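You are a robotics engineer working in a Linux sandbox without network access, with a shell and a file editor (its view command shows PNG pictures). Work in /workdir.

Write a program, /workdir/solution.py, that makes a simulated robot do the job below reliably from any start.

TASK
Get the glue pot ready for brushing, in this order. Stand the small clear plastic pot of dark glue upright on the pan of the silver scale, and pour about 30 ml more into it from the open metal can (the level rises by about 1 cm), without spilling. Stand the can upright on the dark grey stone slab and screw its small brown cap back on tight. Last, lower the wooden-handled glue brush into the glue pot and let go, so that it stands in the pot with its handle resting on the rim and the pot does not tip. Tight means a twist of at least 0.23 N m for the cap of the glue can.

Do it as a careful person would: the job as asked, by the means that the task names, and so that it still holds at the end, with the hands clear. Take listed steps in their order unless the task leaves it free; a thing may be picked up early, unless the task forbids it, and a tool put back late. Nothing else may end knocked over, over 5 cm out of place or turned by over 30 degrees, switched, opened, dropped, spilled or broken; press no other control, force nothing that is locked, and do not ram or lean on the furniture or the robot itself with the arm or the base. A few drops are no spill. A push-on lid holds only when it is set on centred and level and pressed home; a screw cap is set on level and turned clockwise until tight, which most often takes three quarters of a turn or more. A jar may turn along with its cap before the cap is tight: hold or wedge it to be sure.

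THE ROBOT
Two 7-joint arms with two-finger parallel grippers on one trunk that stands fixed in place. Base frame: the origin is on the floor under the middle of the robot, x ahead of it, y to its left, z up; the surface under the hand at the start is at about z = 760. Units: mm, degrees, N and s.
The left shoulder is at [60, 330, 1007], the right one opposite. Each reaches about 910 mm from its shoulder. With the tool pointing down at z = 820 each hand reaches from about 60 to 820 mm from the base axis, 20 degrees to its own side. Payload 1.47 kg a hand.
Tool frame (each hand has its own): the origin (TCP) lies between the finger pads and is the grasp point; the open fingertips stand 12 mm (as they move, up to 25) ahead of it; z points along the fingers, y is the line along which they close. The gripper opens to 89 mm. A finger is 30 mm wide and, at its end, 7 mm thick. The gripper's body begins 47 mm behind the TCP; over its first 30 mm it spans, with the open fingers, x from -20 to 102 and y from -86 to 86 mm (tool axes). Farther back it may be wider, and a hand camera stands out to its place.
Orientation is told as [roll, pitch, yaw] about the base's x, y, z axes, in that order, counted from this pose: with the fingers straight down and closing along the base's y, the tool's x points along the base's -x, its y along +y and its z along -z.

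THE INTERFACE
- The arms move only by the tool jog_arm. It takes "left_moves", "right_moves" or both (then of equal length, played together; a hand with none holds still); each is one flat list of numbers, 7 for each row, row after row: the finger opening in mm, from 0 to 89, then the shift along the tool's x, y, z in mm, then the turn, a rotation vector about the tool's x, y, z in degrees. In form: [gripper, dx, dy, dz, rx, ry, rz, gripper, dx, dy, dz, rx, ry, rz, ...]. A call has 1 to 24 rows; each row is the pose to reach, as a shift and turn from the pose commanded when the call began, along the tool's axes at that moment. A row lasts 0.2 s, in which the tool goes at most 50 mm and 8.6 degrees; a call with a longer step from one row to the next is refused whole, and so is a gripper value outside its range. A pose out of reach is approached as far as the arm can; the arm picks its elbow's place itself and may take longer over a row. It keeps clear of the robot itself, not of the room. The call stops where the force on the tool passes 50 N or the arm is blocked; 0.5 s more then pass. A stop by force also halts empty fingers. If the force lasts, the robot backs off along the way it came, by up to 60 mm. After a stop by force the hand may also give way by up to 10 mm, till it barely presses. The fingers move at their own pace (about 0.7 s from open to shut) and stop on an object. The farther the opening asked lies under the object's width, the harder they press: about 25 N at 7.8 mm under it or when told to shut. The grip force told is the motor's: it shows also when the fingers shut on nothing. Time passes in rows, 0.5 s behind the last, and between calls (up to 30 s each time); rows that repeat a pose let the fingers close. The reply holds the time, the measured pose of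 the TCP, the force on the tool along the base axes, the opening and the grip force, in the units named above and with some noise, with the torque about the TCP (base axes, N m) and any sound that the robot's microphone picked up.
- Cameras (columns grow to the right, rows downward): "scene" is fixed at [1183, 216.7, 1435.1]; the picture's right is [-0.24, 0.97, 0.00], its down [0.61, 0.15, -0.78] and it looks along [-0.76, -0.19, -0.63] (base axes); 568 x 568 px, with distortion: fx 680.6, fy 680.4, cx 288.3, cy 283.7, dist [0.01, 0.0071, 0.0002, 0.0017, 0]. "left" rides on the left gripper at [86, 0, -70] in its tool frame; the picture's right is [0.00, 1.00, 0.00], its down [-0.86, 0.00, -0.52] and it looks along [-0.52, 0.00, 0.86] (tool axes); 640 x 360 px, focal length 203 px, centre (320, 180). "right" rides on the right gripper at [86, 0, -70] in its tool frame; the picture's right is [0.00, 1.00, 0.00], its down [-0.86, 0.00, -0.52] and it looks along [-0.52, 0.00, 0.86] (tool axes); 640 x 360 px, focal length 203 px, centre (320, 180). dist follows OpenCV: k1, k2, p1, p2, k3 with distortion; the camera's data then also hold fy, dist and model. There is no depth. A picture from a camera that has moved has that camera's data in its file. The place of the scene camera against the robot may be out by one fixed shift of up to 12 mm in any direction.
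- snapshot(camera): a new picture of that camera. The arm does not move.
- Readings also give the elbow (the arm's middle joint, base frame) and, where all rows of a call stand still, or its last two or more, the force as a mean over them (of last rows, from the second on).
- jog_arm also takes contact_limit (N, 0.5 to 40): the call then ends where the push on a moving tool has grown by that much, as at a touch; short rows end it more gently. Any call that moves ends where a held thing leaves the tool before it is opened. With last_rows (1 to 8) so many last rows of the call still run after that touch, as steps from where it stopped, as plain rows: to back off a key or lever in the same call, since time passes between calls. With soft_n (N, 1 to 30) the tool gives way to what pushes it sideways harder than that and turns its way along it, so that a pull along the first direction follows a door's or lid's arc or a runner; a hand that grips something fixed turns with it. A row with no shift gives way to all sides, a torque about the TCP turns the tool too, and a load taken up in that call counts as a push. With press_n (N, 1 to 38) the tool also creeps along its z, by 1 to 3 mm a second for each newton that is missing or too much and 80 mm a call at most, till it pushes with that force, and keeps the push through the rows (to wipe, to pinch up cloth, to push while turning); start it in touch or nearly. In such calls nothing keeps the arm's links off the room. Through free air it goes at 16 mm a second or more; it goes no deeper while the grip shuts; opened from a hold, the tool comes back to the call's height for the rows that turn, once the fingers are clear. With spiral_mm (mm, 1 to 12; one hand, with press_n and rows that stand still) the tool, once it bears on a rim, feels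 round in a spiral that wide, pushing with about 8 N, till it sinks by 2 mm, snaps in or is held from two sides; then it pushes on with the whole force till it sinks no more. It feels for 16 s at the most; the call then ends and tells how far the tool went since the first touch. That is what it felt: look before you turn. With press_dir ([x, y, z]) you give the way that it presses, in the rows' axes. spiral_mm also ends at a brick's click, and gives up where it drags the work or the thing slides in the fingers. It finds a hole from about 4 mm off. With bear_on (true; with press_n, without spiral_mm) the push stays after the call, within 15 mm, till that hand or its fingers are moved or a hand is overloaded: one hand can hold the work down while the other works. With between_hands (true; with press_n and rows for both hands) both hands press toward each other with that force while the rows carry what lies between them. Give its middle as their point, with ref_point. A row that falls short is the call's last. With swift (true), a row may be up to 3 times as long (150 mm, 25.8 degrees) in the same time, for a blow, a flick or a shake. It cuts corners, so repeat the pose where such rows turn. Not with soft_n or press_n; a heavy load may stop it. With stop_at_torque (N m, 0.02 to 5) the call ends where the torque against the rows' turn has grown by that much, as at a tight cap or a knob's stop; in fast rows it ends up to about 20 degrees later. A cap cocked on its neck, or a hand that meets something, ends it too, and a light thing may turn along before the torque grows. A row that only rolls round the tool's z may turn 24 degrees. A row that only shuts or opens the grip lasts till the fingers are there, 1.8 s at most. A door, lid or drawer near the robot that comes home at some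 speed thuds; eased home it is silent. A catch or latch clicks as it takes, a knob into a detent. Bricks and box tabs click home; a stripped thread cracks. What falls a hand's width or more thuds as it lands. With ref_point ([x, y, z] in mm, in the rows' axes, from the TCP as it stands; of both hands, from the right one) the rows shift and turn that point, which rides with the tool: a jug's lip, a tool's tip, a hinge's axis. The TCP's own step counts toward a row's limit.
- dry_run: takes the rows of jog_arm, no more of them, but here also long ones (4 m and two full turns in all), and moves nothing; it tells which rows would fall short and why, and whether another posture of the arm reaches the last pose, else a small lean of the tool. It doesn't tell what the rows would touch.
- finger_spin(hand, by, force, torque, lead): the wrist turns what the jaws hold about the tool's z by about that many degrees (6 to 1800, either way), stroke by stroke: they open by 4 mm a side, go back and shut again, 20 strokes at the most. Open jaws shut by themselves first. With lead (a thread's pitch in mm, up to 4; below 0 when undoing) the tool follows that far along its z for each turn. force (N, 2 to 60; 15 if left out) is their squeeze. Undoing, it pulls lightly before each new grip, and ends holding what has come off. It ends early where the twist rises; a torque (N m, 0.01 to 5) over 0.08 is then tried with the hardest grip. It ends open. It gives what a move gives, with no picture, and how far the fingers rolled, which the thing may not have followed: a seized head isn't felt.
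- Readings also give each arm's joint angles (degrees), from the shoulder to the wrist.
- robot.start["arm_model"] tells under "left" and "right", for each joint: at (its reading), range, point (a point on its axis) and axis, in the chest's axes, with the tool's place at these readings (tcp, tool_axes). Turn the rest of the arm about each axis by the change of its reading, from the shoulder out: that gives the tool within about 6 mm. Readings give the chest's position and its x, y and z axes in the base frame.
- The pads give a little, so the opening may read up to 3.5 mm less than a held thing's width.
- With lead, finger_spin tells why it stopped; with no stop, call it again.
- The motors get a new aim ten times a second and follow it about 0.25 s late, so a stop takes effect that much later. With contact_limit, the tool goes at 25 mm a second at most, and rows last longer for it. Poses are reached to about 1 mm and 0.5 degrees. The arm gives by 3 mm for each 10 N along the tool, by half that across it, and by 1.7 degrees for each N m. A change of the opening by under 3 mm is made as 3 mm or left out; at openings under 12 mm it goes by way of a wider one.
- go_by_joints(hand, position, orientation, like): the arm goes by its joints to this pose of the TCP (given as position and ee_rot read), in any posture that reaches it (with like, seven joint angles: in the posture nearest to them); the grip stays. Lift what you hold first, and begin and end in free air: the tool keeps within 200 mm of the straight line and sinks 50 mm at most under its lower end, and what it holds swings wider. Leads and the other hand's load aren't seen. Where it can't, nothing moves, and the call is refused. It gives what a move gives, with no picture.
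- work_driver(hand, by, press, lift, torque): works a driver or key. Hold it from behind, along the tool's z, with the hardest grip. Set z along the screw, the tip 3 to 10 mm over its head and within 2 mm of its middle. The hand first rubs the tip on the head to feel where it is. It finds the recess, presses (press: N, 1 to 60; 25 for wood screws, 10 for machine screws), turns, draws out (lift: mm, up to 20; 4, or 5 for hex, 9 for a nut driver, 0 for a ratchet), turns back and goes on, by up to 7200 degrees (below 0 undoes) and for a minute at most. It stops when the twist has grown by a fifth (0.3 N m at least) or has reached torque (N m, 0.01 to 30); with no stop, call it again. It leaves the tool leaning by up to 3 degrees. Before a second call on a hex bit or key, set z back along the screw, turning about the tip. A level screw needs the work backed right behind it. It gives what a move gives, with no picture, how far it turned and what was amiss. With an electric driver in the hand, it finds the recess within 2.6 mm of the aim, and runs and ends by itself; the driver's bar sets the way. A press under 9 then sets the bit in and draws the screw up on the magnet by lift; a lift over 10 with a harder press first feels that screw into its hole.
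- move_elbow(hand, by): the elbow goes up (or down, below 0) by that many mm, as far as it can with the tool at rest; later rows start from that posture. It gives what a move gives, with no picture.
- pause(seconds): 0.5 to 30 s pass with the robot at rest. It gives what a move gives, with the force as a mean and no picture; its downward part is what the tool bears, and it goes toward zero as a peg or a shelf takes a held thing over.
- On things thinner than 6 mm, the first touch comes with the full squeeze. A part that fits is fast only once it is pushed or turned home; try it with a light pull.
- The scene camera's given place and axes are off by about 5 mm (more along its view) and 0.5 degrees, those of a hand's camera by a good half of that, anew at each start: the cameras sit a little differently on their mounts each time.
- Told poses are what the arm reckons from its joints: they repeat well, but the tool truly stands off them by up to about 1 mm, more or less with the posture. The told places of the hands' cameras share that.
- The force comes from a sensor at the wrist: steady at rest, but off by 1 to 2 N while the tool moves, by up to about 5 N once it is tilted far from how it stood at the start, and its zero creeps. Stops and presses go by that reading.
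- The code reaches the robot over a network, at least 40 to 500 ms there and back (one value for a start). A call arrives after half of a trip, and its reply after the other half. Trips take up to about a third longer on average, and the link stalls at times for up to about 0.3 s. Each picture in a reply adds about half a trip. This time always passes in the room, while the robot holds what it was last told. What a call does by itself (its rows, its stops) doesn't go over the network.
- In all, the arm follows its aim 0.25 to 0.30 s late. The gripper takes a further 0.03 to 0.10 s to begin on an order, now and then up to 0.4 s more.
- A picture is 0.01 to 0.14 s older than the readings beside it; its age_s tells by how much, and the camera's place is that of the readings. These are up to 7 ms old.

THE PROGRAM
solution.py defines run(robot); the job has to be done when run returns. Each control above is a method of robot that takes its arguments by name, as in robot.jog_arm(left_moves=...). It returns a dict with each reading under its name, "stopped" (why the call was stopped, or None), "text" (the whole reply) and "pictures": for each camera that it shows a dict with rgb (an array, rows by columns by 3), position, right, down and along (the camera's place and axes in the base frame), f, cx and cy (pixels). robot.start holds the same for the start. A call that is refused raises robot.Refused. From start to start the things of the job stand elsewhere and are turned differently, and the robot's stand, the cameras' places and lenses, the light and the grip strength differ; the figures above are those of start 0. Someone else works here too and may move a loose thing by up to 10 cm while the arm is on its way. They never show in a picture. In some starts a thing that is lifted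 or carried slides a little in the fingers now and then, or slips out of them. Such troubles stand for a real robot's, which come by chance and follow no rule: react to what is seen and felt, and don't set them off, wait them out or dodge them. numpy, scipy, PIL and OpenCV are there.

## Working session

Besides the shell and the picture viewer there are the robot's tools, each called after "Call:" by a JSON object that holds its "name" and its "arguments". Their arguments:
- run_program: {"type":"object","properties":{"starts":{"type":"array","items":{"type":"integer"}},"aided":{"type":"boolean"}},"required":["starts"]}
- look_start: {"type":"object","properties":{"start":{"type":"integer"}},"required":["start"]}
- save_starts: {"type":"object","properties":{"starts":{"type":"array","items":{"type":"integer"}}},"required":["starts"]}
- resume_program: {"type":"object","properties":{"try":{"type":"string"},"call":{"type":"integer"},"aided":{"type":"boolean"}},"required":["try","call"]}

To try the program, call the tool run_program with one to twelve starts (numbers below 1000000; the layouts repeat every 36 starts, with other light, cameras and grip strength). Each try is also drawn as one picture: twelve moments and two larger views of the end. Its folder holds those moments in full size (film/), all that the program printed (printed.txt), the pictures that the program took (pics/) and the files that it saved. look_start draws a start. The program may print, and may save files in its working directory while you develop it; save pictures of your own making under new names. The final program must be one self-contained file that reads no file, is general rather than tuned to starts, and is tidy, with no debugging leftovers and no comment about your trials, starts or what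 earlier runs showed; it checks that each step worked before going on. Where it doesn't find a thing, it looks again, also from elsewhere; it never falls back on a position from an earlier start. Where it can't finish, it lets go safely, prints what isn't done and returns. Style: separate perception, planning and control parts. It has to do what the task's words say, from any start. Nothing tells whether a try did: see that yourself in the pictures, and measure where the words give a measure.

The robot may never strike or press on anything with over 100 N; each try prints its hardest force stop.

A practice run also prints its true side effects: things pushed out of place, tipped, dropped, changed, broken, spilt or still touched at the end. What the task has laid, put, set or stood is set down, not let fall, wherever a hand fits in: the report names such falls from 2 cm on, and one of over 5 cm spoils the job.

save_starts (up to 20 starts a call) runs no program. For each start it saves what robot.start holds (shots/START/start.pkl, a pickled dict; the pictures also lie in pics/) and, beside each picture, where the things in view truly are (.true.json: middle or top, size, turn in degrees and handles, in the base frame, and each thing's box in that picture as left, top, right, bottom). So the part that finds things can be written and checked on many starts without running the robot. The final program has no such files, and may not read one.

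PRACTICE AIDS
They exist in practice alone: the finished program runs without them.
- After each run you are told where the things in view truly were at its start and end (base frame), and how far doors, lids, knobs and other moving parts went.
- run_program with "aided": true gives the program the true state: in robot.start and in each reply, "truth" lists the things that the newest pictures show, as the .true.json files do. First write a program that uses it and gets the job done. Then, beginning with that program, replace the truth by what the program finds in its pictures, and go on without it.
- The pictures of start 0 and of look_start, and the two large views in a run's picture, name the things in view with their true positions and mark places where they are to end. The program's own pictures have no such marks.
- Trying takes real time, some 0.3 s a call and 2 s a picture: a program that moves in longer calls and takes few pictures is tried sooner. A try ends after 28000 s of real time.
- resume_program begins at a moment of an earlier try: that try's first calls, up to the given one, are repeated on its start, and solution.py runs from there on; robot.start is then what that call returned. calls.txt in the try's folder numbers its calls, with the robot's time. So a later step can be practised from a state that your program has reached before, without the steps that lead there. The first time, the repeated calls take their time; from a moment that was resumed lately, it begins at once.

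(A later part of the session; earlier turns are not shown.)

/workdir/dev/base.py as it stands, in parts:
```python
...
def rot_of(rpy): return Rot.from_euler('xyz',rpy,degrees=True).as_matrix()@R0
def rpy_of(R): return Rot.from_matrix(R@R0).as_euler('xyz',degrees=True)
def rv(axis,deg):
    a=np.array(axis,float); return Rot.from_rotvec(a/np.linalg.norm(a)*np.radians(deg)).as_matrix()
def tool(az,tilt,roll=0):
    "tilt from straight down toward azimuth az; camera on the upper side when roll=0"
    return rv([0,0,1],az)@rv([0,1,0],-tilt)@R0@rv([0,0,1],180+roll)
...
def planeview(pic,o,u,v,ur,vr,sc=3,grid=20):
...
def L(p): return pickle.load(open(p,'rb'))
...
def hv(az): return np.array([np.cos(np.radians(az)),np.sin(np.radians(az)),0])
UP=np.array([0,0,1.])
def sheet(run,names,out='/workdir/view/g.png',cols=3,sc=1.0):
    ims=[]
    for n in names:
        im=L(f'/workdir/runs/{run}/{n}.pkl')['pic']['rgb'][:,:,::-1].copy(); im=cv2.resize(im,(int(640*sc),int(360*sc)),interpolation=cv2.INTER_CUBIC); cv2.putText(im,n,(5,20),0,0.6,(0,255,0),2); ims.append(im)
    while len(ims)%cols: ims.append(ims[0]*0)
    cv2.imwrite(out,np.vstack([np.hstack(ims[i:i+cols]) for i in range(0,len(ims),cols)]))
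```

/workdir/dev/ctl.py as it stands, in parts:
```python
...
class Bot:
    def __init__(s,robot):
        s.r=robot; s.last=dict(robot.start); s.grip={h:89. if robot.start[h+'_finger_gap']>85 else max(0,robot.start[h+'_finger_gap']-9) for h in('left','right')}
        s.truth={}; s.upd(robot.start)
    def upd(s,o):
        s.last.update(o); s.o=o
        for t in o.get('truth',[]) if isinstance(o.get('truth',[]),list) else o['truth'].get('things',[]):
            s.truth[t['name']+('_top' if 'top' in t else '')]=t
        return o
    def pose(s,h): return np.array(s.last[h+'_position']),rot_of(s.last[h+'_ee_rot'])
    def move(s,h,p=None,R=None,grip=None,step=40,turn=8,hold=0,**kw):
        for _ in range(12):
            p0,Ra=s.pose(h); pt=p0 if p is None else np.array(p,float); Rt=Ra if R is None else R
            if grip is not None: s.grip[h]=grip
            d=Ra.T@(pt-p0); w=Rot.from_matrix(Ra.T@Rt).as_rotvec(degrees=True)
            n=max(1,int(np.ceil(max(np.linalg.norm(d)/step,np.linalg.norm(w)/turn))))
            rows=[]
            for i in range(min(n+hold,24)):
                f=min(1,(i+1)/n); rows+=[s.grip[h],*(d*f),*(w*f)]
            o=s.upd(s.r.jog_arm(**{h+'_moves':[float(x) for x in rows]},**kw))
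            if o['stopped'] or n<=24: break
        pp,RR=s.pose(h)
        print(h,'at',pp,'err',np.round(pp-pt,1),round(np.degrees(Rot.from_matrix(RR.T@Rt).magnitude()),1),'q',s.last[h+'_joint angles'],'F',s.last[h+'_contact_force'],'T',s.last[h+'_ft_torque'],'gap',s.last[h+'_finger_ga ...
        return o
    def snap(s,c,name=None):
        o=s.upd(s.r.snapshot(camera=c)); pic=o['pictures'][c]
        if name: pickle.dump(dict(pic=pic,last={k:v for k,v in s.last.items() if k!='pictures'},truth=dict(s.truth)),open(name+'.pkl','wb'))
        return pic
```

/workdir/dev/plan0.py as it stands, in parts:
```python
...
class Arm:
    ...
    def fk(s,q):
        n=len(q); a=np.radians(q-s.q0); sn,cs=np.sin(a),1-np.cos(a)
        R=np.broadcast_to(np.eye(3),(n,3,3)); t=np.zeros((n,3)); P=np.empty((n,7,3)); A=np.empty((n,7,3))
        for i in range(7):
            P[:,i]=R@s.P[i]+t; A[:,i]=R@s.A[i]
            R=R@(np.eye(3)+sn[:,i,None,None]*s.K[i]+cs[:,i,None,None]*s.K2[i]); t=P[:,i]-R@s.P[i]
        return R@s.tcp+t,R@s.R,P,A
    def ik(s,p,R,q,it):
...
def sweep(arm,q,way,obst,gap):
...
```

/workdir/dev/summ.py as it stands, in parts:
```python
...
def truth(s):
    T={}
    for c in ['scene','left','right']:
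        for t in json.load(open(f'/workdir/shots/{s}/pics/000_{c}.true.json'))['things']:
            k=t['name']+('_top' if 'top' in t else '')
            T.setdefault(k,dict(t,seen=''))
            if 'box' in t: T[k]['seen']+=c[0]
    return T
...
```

View /workdir/view/g.png

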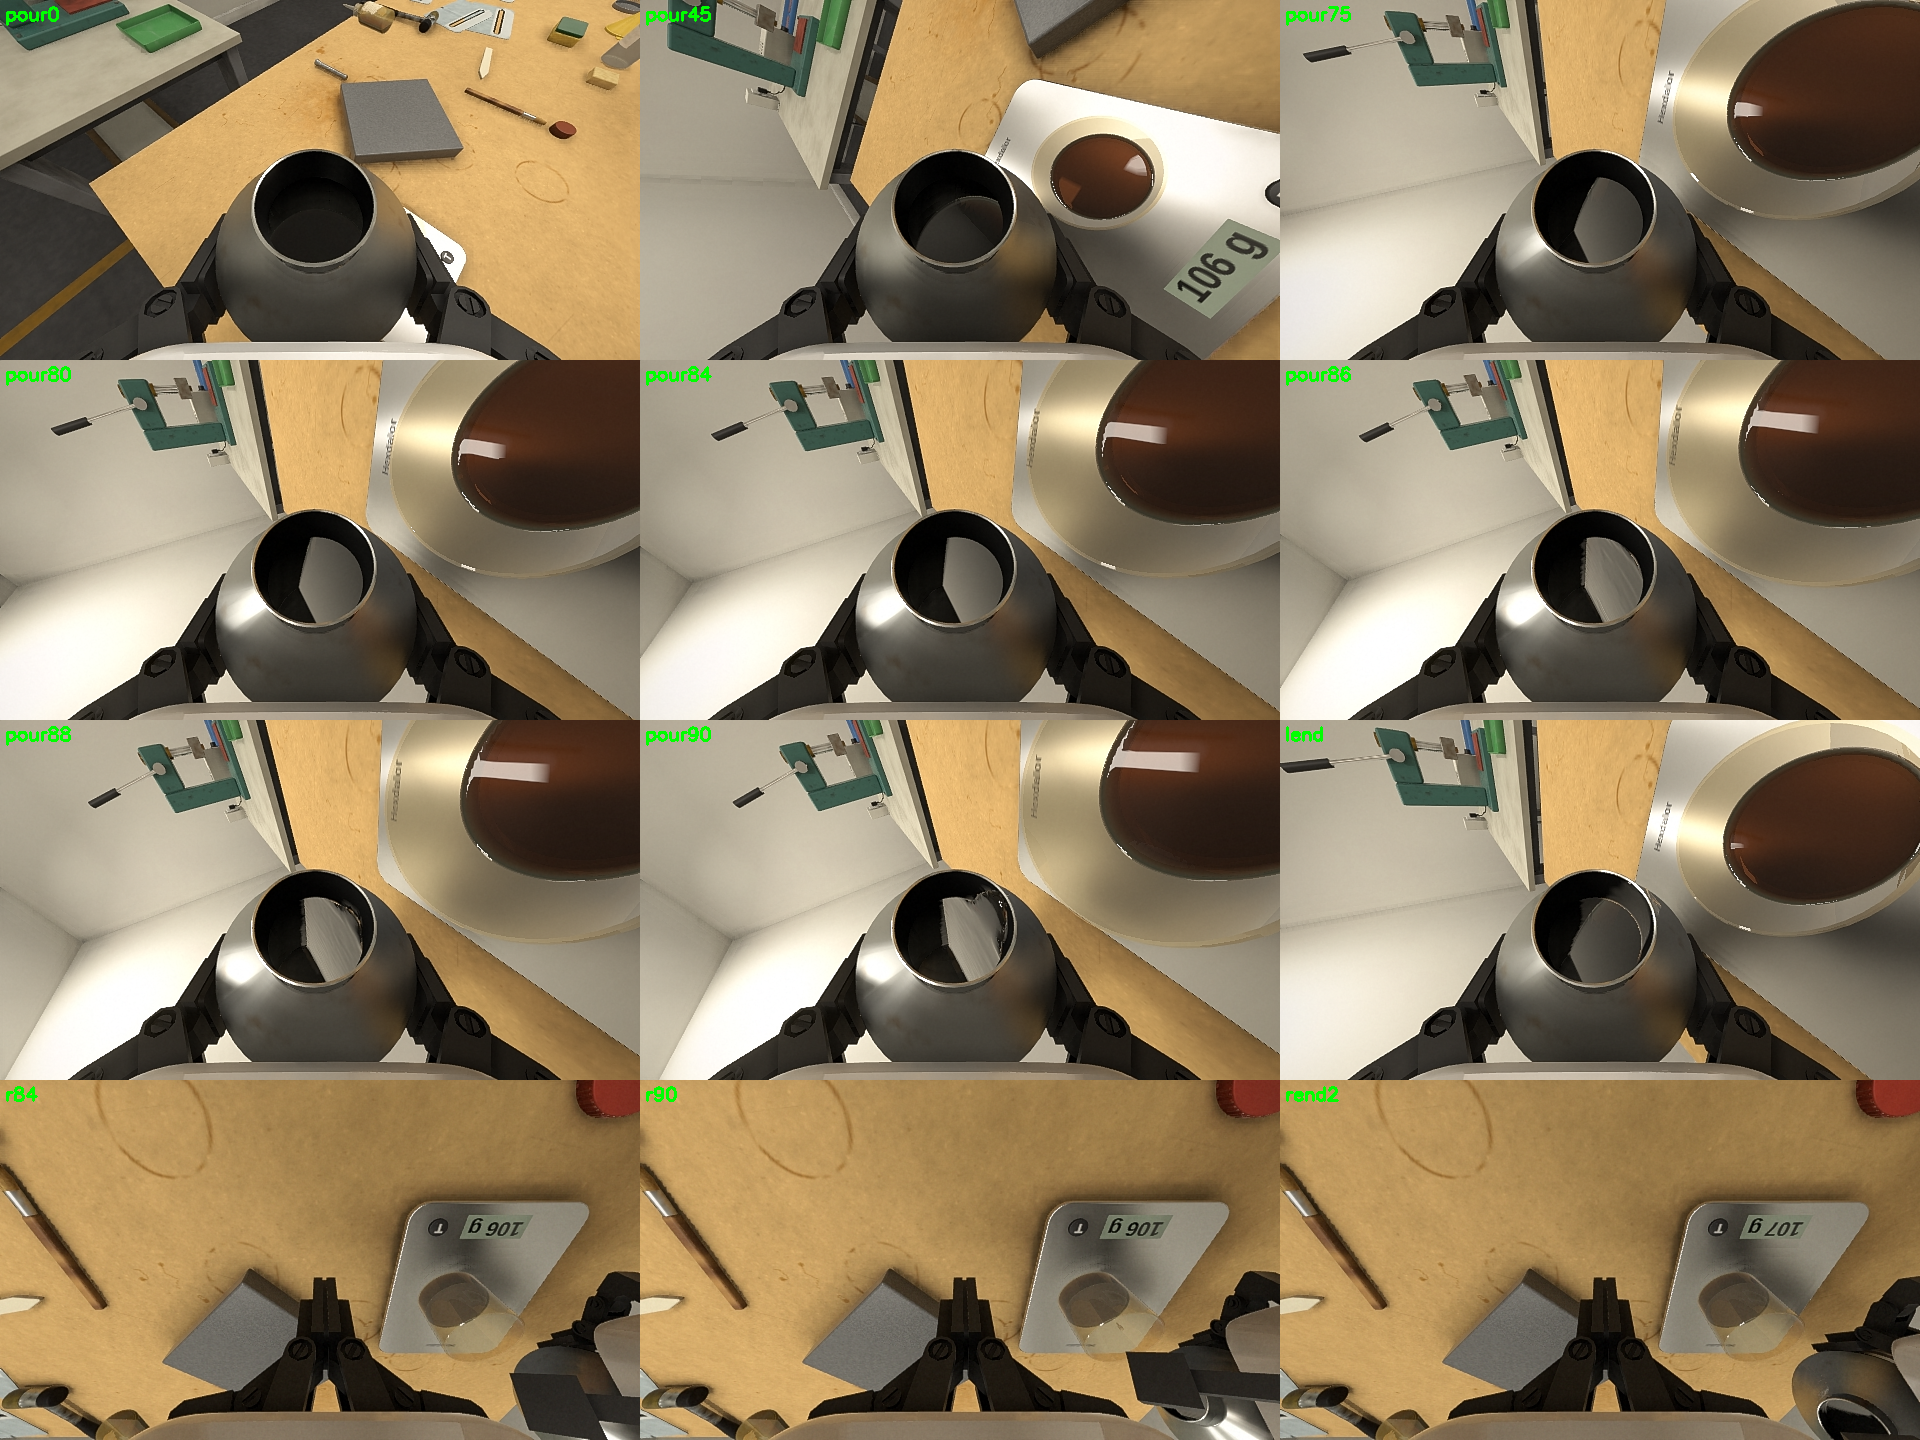

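```bash
cd /workdir; tail -12 runs/005_start0/calls.txt; cat > solution.py <<'E'
import sys,os,warnings
warnings.simplefilter('ignore')
sys.path.insert(0,'/workdir/dev')
from ctl import *
def run(robot):
    b=Bot(robot); T=b.truth; b.grip['left']=0
    pan=np.array([618,270,778.]); D=tool(0,0,180)
    tp=pan+[-20,-20,0]
    paz=-50; beta=28; dirn=hv(paz-90+beta); ax=np.cross(UP,dirn)
    def pp(t):
        Q=rv(ax,t); lip=tp+UP*(62+np.interp(t,[0,30,45,60,75,90,110],[150,125,92,62,42,28,25]))-np.interp(t,[0,30,45],[90,35,10])*dirn
        return lip-Q@(UP*61+dirn*16+4*hv(paz)),Q@tool(paz,60)
    k=0
    def look(t):
        nonlocal k
        b.snap('right',f'r{k}'); print(k,t,b.last['t']); k+=1
    for t in [90,92,94,96]:
        b.move('left',*pp(t),step=10,turn=2)
        for i in range(3):
            look(t); robot.pause(seconds=0.8)
        b.snap('left',f'pour{t}')
    b.move('left',*pp(75),step=15,turn=6)
    for i in range(4):
        look(75); b.snap('left',f'back{i}'); robot.pause(seconds=1.0*(i+1))
    b.move('right',[598,60,860],rv([1,0,0],45)@D); b.snap('right','side')
E
```

```text
71 85.2 s jog_arm
72 85.4 s snapshot
73 85.8 s snapshot
74 87.0 s jog_arm
75 87.3 s snapshot
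76 87.7 s snapshot
77 89.7 s jog_arm
78 90.0 s snapshot
79 90.3 s snapshot
80 94.3 s pause
81 94.6 s snapshot
82 95.0 s snapshot
```

Call:
{"name": "resume_program", "arguments": {"try": "runs/005_start0", "call": 74, "aided": true}}

```text
start 0: the program ran to its end; ended at 138 s after 47 calls; force stops 0; side effects: glue can tipped; glue can is still touched; picture: runs/006_start0/film.png
truly, at the start (base frame, mm): glue pot middle [437.0, 177.0, 791.0], turned -174.0 degrees; glue scale pan top [618.0, 270.0, 778.0], turned -90.0 degrees; refill can of glue middle [471.0, -72.0, 843.0], turned -92.0 degrees; granite slab top [711.0, 21.0, 789.0], turned 45.0 degrees; glue brush middle [545.0, -180.0, 765.0], turned 90.0 degrees; glue pot top [437.0, 177.0, 764.0], turned -174.0 degrees; cap of the glue can middle [430.0, -180.0, 767.0], turned 90.0 degrees; glue scale tare button middle [514.0, 215.0, 779.0], slid to -0.0 (shut 0.0, open 2.0); lid of the glue pot middle [390.0, 330.0, 766.0], turned 90.0 degrees; blunt bone folder middle [630.0, -321.0, 763.0], turned 102.0 degrees; crepe rubber block middle [390.0, -430.0, 769.0], turned 90.0 degrees; granite slab middle [711.0, 21.0, 775.0], turned 45.0 degrees; glue scale middle [600.0, 270.0, 769.0], turned -90.0 degrees; nozzle cap of the new glue bottle middle [370.0, -550.0, 898.0], turned 90.0 degrees
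truly, at the end (base frame, mm): glue pot middle [597.0, 250.0, 809.0], turned -174.0 degrees; glue scale pan top [618.0, 270.0, 778.0], turned -90.0 degrees; refill can of glue middle [636.0, 333.0, 874.0], turned -92.0 degrees; granite slab top [711.0, 21.0, 789.0], turned 45.0 degrees; glue brush middle [545.0, -180.0, 765.0], turned 90.0 degrees; glue pot top [597.0, 250.0, 782.0], turned -174.0 degrees; glue scale middle [600.0, 270.0, 769.0], turned -90.0 degrees; granite slab middle [711.0, 21.0, 775.0], turned 45.0 degrees; glue scale tare button middle [514.0, 215.0, 779.0], slid to -0.0 (shut 0.0, open 2.0); lid of the glue pot middle [390.0, 330.0, 766.0], turned 90.0 degrees; cap of the glue can middle [430.0, -180.0, 767.0], turned 90.0 degrees; steel star stamp middle [920.0, -31.0, 767.0], turned 90.0 degrees; blunt bone folder middle [630.0, -321.0, 763.0], turned 102.0 degrees
truly, parts that move: glue scale tare button slides from 0 (shut) to 2 (open) mm: -0 at the start, -0 to -0 on the way, -0 at the end
left at [621.4 316.  885.8] err [ 0.1 -1.2 -0.1] 0.2 q [56.7, 39.1, -50.9, 144.9, 9.5, -49.5, -74.2] F [0.6, -0.3, -4.1] T [-0.13, 0.17, 0.04] gap 83.6 None
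0 90 88.1
1 90 88.1
2 90 88.1
left at [621.3 316.6 887.8] err [0.2 0.1 0.1] 0.1 q [58.0, 40.6, -51.6, 144.9, 11.4, -50.3, -75.3] F [0.5, -0.3, -4.3] T [-0.13, 0.15, 0.05] gap 83.6 None
3 92 95.7
4 92 95.7
5 92 95.7
left at [620.8 316.3 889.5] err [0.  0.4 0. ] 0.2 q [59.4, 42.1, -52.2, 144.8, 13.4, -50.8, -76.5] F [0.8, -0.4, -4.2] T [-0.11, 0.14, 0.07] gap 83.6 None
6 94 103.2
7 94 103.2
8 94 103.2
left at [620.2 315.5 891.4] err [-0.3  0.4  0.1] 0.4 q [60.7, 43.0, -52.8, 144.9, 14.9, -50.9, -77.5] F [0.5, -0.4, -4.3] T [-0.11, 0.12, 0.06] gap 83.6 None
9 96 110.5
10 96 110.5
11 96 110.5
left at [622.1 318.2 883. ] err [-0.2 -1.3 -0.5] 0.5 q [44.6, 28.5, -45.6, 144.8, -7.1, -44.0, -64.7] F [0.9, -0.3, -3.8] T [-0.13, 0.23, 0.03] gap 83.6 None
12 75 118.5
13 75 118.5
14 75 118.5
15 75 118.5
right at [596.2  63.  860. ] err [-1.8  3.   0. ] 0.2 q [-11.1, 45.6, 47.8, 100.0, 19.8, 28.3, -175.1] F [0.3, -0.8, 1.0] T [-0.02, 0.02, 0.02] gap 0.0 None
```

```bash
cd /workdir; R=$(ls runs | tail -1); echo $R; grep -v "^left\|^right" runs/$R/printed.txt | tr '\n' ';'; python3 - <<E
import sys; sys.path.insert(0,'/workdir/dev')
from base import *
sheet('$R','pour90 pour92 pour94 pour96 back0 back1 back3 r11 side'.split())
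ims=[planeview(L(f'runs/$R/r{k}.pkl')['pic'],[514,275,778.5],[0,-1,0],[-1,0,0],(-60,60),(-25,25),sc=2,grid=0) for k in range(16)]
g=cv2.imread('view/g.png'); cv2.imwrite('view/g.png',np.vstack([g,np.hstack(ims[:8]),np.hstack(ims[8:])]))
E
```

```text
006_start0
0 90 88.1;1 90 88.1;2 90 88.1;3 92 95.7;4 92 95.7;5 92 95.7;6 94 103.2;7 94 103.2;8 94 103.2;9 96 110.5;10 96 110.5;11 96 110.5;12 75 118.5;13 75 118.5;14 75 118.5;15 75 118.5;
```

View /workdir/view/g.png

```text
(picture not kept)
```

```bash
cd /workdir; ls runs/006_start0/film runs/006_start0/pics | tr '\n' ' '; sed -n 70,80p runs/006_start0/calls.txt; python3 - <<'E'
import sys; sys.path.insert(0,'/workdir/dev')
from base import *
for r,ns in [('005_start0','pour88 pour90 lend'),('006_start0','r0 pour90 pour96 back3')]:
  for n in ns.split():
    d=L(f'runs/{r}/{n}.pkl'); p=np.array(d['last']['left_position']); R=rot_of(d['last']['left_ee_rot']); t=d['truth']['refill can of glue']; print(r,n,np.round(R.T@(np.array(t['centre'])-p),1),t['tilt'],d['last']['left_finger_gap'],d['last']['left_gripper_force'],d['last']['left_ft_torque'])
d=L('runs/005_start0/r90.pkl'); print(d['last']['text'])
E
```

```text
runs/006_start0/film: 00_47s.png 01_53s.png 02_68s.png 03_74s.png 04_79s.png 05_90s.png 06_96s.png 07_107s.png 08_114s.png 09_121s.png 10_138s.png 11_138s.png  runs/006_start0/pics: 092_right.json 092_right.png 094_right.json 094_right.png 097_right.json 097_right.png 099_left.json 099_left.png 102_right.json 102_right.png 104_right.json 104_right.png 106_right.json 106_right.png 109_left.json 109_left.png 111_right.json 111_right.png 113_right.json 113_right.png 116_right.json 116_right.png 118_left.json 118_left.png 120_right.json 120_right.png 122_right.json 122_right.png 125_right.json 125_right.png 127_left.json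 127_left.png 129_right.json 129_right.png 130_left.json 130_left.png 133_right.json 133_right.png 134_left.json 134_left.png 136_right.json 136_right.png 137_left.json 137_left.png 140_right.json 140_right.png 141_left.json 141_left.png 145_right.json 145_right.png 70 84.1 s snapshot
71 85.2 s jog_arm
72 85.5 s snapshot
73 85.9 s snapshot
74 87.1 s jog_arm
75 88.1 s jog_arm
76 88.4 s snapshot
77 90.1 s pause
78 90.3 s snapshot
79 92.1 s pause
80 92.4 s snapshot
005_start0 pour88 [-18.6  -0.   14.8] 88 83.6 23.3 [-0.12, 0.13, 0.07]
005_start0 pour90 [-18.9  -0.   15.1] 90 83.6 22.2 [-0.13, 0.13, 0.09]
005_start0 lend [-18.    0.1  14.5] 70 83.6 22.4 [-0.17, 0.2, 0.02]
006_start0 r0 [-13.2   1.   17. ] 82 83.6 22.7 [-0.13, 0.17, 0.04]
006_start0 pour90 [-13.2   1.   17. ] 82 83.6 22.7 [-0.13, 0.17, 0.04]
006_start0 pour96 [-13.4   0.8  16.9] 88 83.6 22.2 [-0.11, 0.12, 0.06]
006_start0 back3 [-13.9   0.5  16.5] 68 83.6 23.4 [-0.13, 0.23, 0.03]
taken
```

View /workdir/runs/006_start0/film.png

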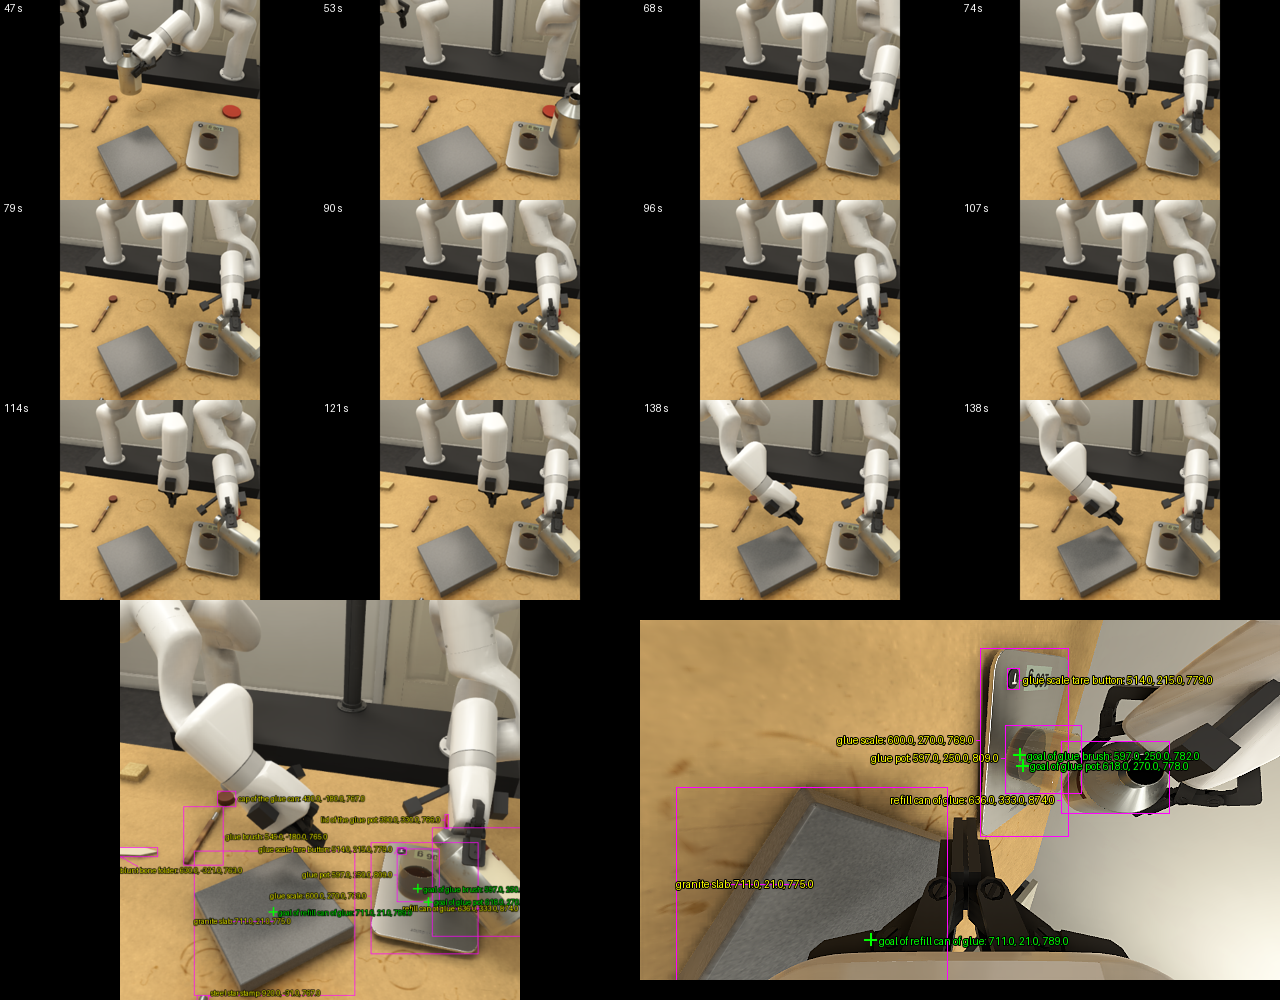

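```bash
cd /workdir/dev; cat > search2.py <<'E'
from plan0 import *
from summ import truth
import itertools,time,sys
np.set_printoptions(precision=0,suppress=True,linewidth=170)
rng=np.random.default_rng(0)
def pourpose(pot,paz,t,h=80,tilt=75):
    a=np.array([hv(x) for x in paz]); dirn=np.stack([a[:,1],-a[:,0],a[:,2]],1); Rp=np.array([tool(x,tilt) for x in paz])
    Q=Rot.from_rotvec(-a*np.radians(-t)).as_matrix(); lip=pot+UP*(62+np.interp(t,[0,30,45,60,75,90,110],[150,125,92,70,55,36,30]))-np.interp(t,[0,30,45],[90,35,10])*dirn
    return lip-(Q@(UP*(166-h)+dirn*16+4*a)[...,None])[...,0],Q@Rp
def search(arm,can,pan,slab,syaw,N=600,tilt=75,h=80):
    pot=pan+[-20,-20,0]
    obst=[dict(c=pot,r=34,top=840),dict(c=pan-[18,0,0],yaw=0,half=[110,85],top=778),dict(c=slab,yaw=syaw,half=[100,100],top=790)]
    az0=np.degrees(np.arctan2(can[1]-330,can[0]-60)); spot=slab+[-40,-20,1]; az1=np.degrees(np.arctan2(spot[1]-330,spot[0]-60))
    gaz=az0+rng.uniform(-25,35,N); paz=rng.uniform(-35,30,N); saz=az1+rng.uniform(-20,35,N)
    TT=lambda a: np.array([tool(x,tilt) for x in a]); HV=lambda a: np.array([hv(x) for x in a])
    q=rng.uniform([-70,20,50,130,-150,30,40],[10,100,110,155,-100,80,130],(N,7))
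    g=can+UP*h; Rg=TT(gaz); Rs=TT(saz)
    q,e=arm.ik(g-80*HV(gaz)+90*UP,Rg,q,25); q0=q
    way=[(g-80*HV(gaz),Rg),(g,Rg),(g+50*UP,Rg)]+[pourpose(pot,paz,t) for t in(0,45,90,110,45,0)]+[(spot+UP*(h+70),Rs),(spot+UP*h,Rs)]
    q,cl,mg,er=sweep(arm,q,way,obst,86)
    sc=np.minimum(cl,3*mg)-1000*(np.maximum(e,er)>3)
    i=np.argmax(sc); return dict(n=(sc>20).sum(),cl=cl[i],mg=mg[i],gaz=gaz[i],paz=paz[i],saz=saz[i],az0=az0,az1=az1,q0=q0[i],q=q[i],spot=spot)
if __name__=='__main__':
 for s in [0,1,9,10,12,13,14,15,18,19,23,24]:
  d=L(f'/workdir/shots/{s}/start.pkl'); T=truth(s)
  arm=Arm(d['arm_model']['left'],np.array(d['chest position']))
  can=np.array(T['refill can of glue']['centre']); can[2]=760
  r=search(arm,can,np.array(T['glue scale pan_top']['top']),np.array(T['granite slab_top']['top']),T['granite slab_top']['yaw'])
  print(s,r['n'],'cl %.0f mg %.0f gaz %.0f paz %.0f saz %.0f'%(r['cl'],r['mg'],r['gaz']-r['az0'],r['paz'],r['saz']-r['az1']),r['q0'],r['q'],'elbow',arm.fk(r['q0'][None])[2][0,3])
E
python3 search2.py; python3 - <<'E'
import numpy as np
# volume kept against tilt
z,x,y=np.meshgrid(np.arange(1.5,166,1.),np.arange(-42,42.1,1.),np.arange(-42,42.1,1.),indexing='ij')
r=np.interp(z,[0,122,150,166],[42,42,15,15]); m=np.hypot(x,y)<r; z,x=z[m],x[m]; print('full',m.sum()/1e3)
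for t in range(30,125,5):
    a=np.radians(t); hgt=z*np.cos(a)-x*np.sin(a); lip=min(166*np.cos(a),150*np.cos(a))-15*np.sin(a) if t<=90 else 150*np.cos(a)-15*np.sin(a)
    if t<=90: lip=166*np.cos(a)-15*np.sin(a)
    print(t,round((hgt<lip).sum()/1e3),end='; ')
E
```

```text
0 29 cl 70 mg 24 gaz 26 paz 23 saz 25 [ -28.   43.   93.  151. -135.   85.  128.] [ -14.   54.   58.  112. -148.   68.  126.] elbow [ 260.  377. 1222.]
1 47 cl 70 mg 29 gaz 34 paz 20 saz 33 [ -13.   49.   80.  134. -133.   93.  125.] [   5.   70.   58.   80. -145.   69.  112.] elbow [ 293.  331. 1193.]
9 72 cl 70 mg 25 gaz 34 paz 15 saz 26 [   3.   55.   76.  123. -137.   91.  120.] [   3.   69.   59.   86. -150.   63.  113.] elbow [ 303.  266. 1166.]
10 66 cl 70 mg 29 gaz 34 paz 21 saz 30 [  -1.   47.   69.  119. -131.   84.  124.] [   6.   73.   53.   67. -143.   59.  110.] elbow [ 288.  287. 1193.]
12 31 cl 54 mg 18 gaz 34 paz 30 saz 16 [   1.   23.   71.  137. -119.   76.  138.] [ -12.   63.   50.   84. -153.   46.  120.] elbow [ 190.  277. 1270.]
13 69 cl 70 mg 31 gaz 33 paz 28 saz 33 [ -15.   42.   84.  141. -128.   91.  130.] [   5.   75.   54.   64. -143.   62.  109.] elbow [ 267.  331. 1221.]
14 50 cl 70 mg 26 gaz 34 paz 20 saz 35 [ -25.   46.   84.  140. -129.   95.  129.] [   0.   71.   57.   77. -144.   70.  112.] elbow [ 275.  375. 1207.]
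15 50 cl 70 mg 25 gaz 31 paz 29 saz 29 [ -29.   52.   94.  152. -133.  100.  126.] [  -1.   67.   63.   97. -150.   71.  115.] elbow [ 286.  397. 1189.]
18 29 cl 70 mg 22 gaz 31 paz 19 saz 35 [ -31.   52.   97.  157. -131.  102.  127.] [ -14.   51.   63.  122. -140.   84.  129.] elbow [ 282.  401. 1191.]
19 54 cl 69 mg 29 gaz 29 paz 28 saz 30 [  -7.   39.   71.  129. -132.   78.  129.] [   2.   76.   51.   57. -141.   56.  107.] elbow [ 263.  306. 1223.]
23 60 cl 70 mg 27 gaz 31 paz 21 saz 34 [ -21.   49.   89.  145. -133.   95.  126.] [  13.   76.   59.   68. -147.   67.  107.] elbow [ 287.  359. 1198.]
24 27 cl 55 mg 18 gaz 28 paz 19 saz 23 [ -30.   47.   93.  151. -134.   91.  127.] [ -15.   60.   52.   93. -148.   58.  121.] elbow [ 270.  390. 1209.]
full 755.985
30 750; 35 748; 40 742; 45 732; 50 717; 55 697; 60 670; 65 632; 70 575; 75 489; 80 393; 85 295; 90 207; 95 130; 100 71; 105 39; 110 23; 115 14; 120 9; 
```

```bash
cd /workdir; python3 - <<'E'
s=open('dev/ctl.py').read()
s=s.replace("s.truth={}; s.upd(robot.start)","s.truth={}; s.upd(robot.start); s.aim={h:s.pose(h) for h in('left','right')}")
s=s.replace("p0,Ra=s.pose(h); pt=p0","p0,Ra=s.aim[h]; pt=p0")
s=s.replace("""            if o['stopped'] or n<=24: break""","""            f=min(1,24/n); s.aim[h]=(p0+f*(pt-p0),Ra@Rot.from_rotvec(w*f,degrees=True).as_matrix())
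            if o['stopped'] or np.linalg.norm(s.aim[h][0]-s.pose(h)[0])>6: s.aim[h]=s.pose(h)
            if o['stopped'] or n<=24: break""")
s=s.replace("'gap',s.last[h+'_finger_gap'],o['stopped'])","'gap',s.last[h+'_finger_gap'],s.last[h+'_gripper_force'],o['stopped'],'t',o['t'])")
s+='''    def joints(s,h,p,R,like):
        o=s.upd(s.r.go_by_joints(hand=h,position=[float(x) for x in p],orientation=[float(x) for x in rpy_of(R)],like=[float(x) for x in like])); s.aim[h]=(np.array(p,float),R)
        print(h,'joints',s.last[h+'_joint angles'],np.round(like),np.round(s.pose(h)[0]-p,1),o['stopped'],o['t'])
    def wait(s,t): return s.upd(s.r.pause(seconds=t))
'''
open('dev/ctl.py','w').write(s)
E
cat > solution.py <<'E'
import sys,os,warnings
warnings.simplefilter('ignore')
sys.path.insert(0,'/workdir/dev')
from ctl import *
from search2 import search,pourpose,Arm
def run(robot):
    t0=time.time()
    b=Bot(robot); T=b.truth
    pot=np.array(T['glue pot']['centre']); pan=np.array(T['glue scale pan_top']['top']); can=np.array(T['refill can of glue']['centre']); can[2]=760
    D=tool(0,0,180)
    b.move('right',[380,-330,1080],D)
    b.move('left',[pot[0],pot[1],900],D); b.snap('left','pot1'); pot=np.array(T['glue pot']['centre'])
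    b.move('left',[pot[0],pot[1],880],D)
    b.move('left',[pot[0],pot[1],800],D,step=20)
    b.move('left',grip=60,hold=3)
    b.move('left',[pot[0],pot[1],835],D,step=15); b.snap('left','pot4')
    tp=pan+[-20,-20,0]
    b.move('left',[tp[0],tp[1],835],D,step=25); b.snap('left','pot5')
    b.move('left',[tp[0],tp[1],812],D,step=3,contact_limit=3); b.snap('left','pot6')
    b.move('left',grip=89,hold=3)
    b.move('left',[tp[0]-20,tp[1],920],D); b.snap('left','pot7'); tp=np.array(T['glue pot']['centre']); tp[2]=778
    b.move('left',[450,150,1050],D); b.snap('left','pot9'); can=np.array(T['refill can of glue']['centre']); can[2]=760
    arm=Arm(robot.start['arm_model']['left'],np.array(robot.start['chest position']))
    r=search(arm,can,pan,np.array(T['granite slab_top']['top']),T['granite slab_top']['yaw'],N=200); print(r)
    a=hv(r['gaz']); R=tool(r['gaz'],75); g=can+80*UP-4*a
    q,_=arm.ik((g-80*a+200*UP)[None],R[None],r['q0'][None],20)
    b.joints('left',g-80*a+200*UP,R,q[0]); b.snap('left','can1')
    b.move('left',g-80*a+90*UP,R); b.snap('left','can1b')
    b.move('left',g-70*a+15*UP,R); b.snap('left','can2')
    can=np.array(T['refill can of glue']['centre']); can[2]=760; g=can+80*UP-4*a
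    b.move('left',g-35*a,R,step=15); b.snap('left','can3')
    b.move('left',g,R,step=5,contact_limit=5); b.snap('left','can4'); print(T['refill can of glue'])
    print(b.wait(1)['left_mean force'])
    b.move('left',grip=0,hold=3); b.snap('left','can5')
    b.move('left',g+50*UP,R,step=15); b.snap('left','can6'); print(b.wait(1)['left_mean force']); print(T['refill can of glue'])
    pp=lambda t:[x[0] for x in pourpose(tp,[r['paz']],t)]
    p,R=pp(0)
    b.move('left',g+130*UP,step=25)
    b.move('left',p+UP*40,R,step=25,turn=4); b.snap('left','pour0')
    b.move('left',*pp(15),step=15,turn=3)
    b.move('left',*pp(30),step=15,turn=3)
    disp=pan+[-104,0,0]
    b.move('right',disp+[30,-180,110],D,grip=0); b.snap('right','r30')
    b.move('left',*pp(45),step=15,turn=3); b.snap('left','pour45')
    b.move('left',*pp(60),step=15,turn=3); b.snap('left','pour60')
    k=0
    def look(t):
        nonlocal k
        b.wait(0.5); pic=b.snap('right',f'r_{k}'); print('LOOK',k,t,b.last['t'],T['refill can of glue']['tilt']); k+=1
        g=planeview(pic,disp+[0,0,.5],[0,-1,0],[-1,0,0],(-25,25),(-8,8),sc=1,grid=0).mean(2); return (g-g.mean())/g.std()
    t=75; b.move('left',*pp(t),step=15,turn=3); ref=look(t)
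    while t<110:
        t+=2; b.move('left',*pp(t),step=10,turn=2); g=look(t); c=(g*ref).mean(); print('corr',c); ref=g
        if c<0.93: break
    b.snap('left','pourA')
    for i in range(6): look(t)
    b.snap('left','pourB'); b.snap('scene')
    t+=1; b.move('left',*pp(t),step=10,turn=2)
    for i in range(6): look(t)
    b.move('left',*pp(t-12),step=15,turn=6)
    for i in range(4): look(t-12)
    b.snap('left','pourC'); print('real',time.time()-t0)
E
```

```text
(no output)
```

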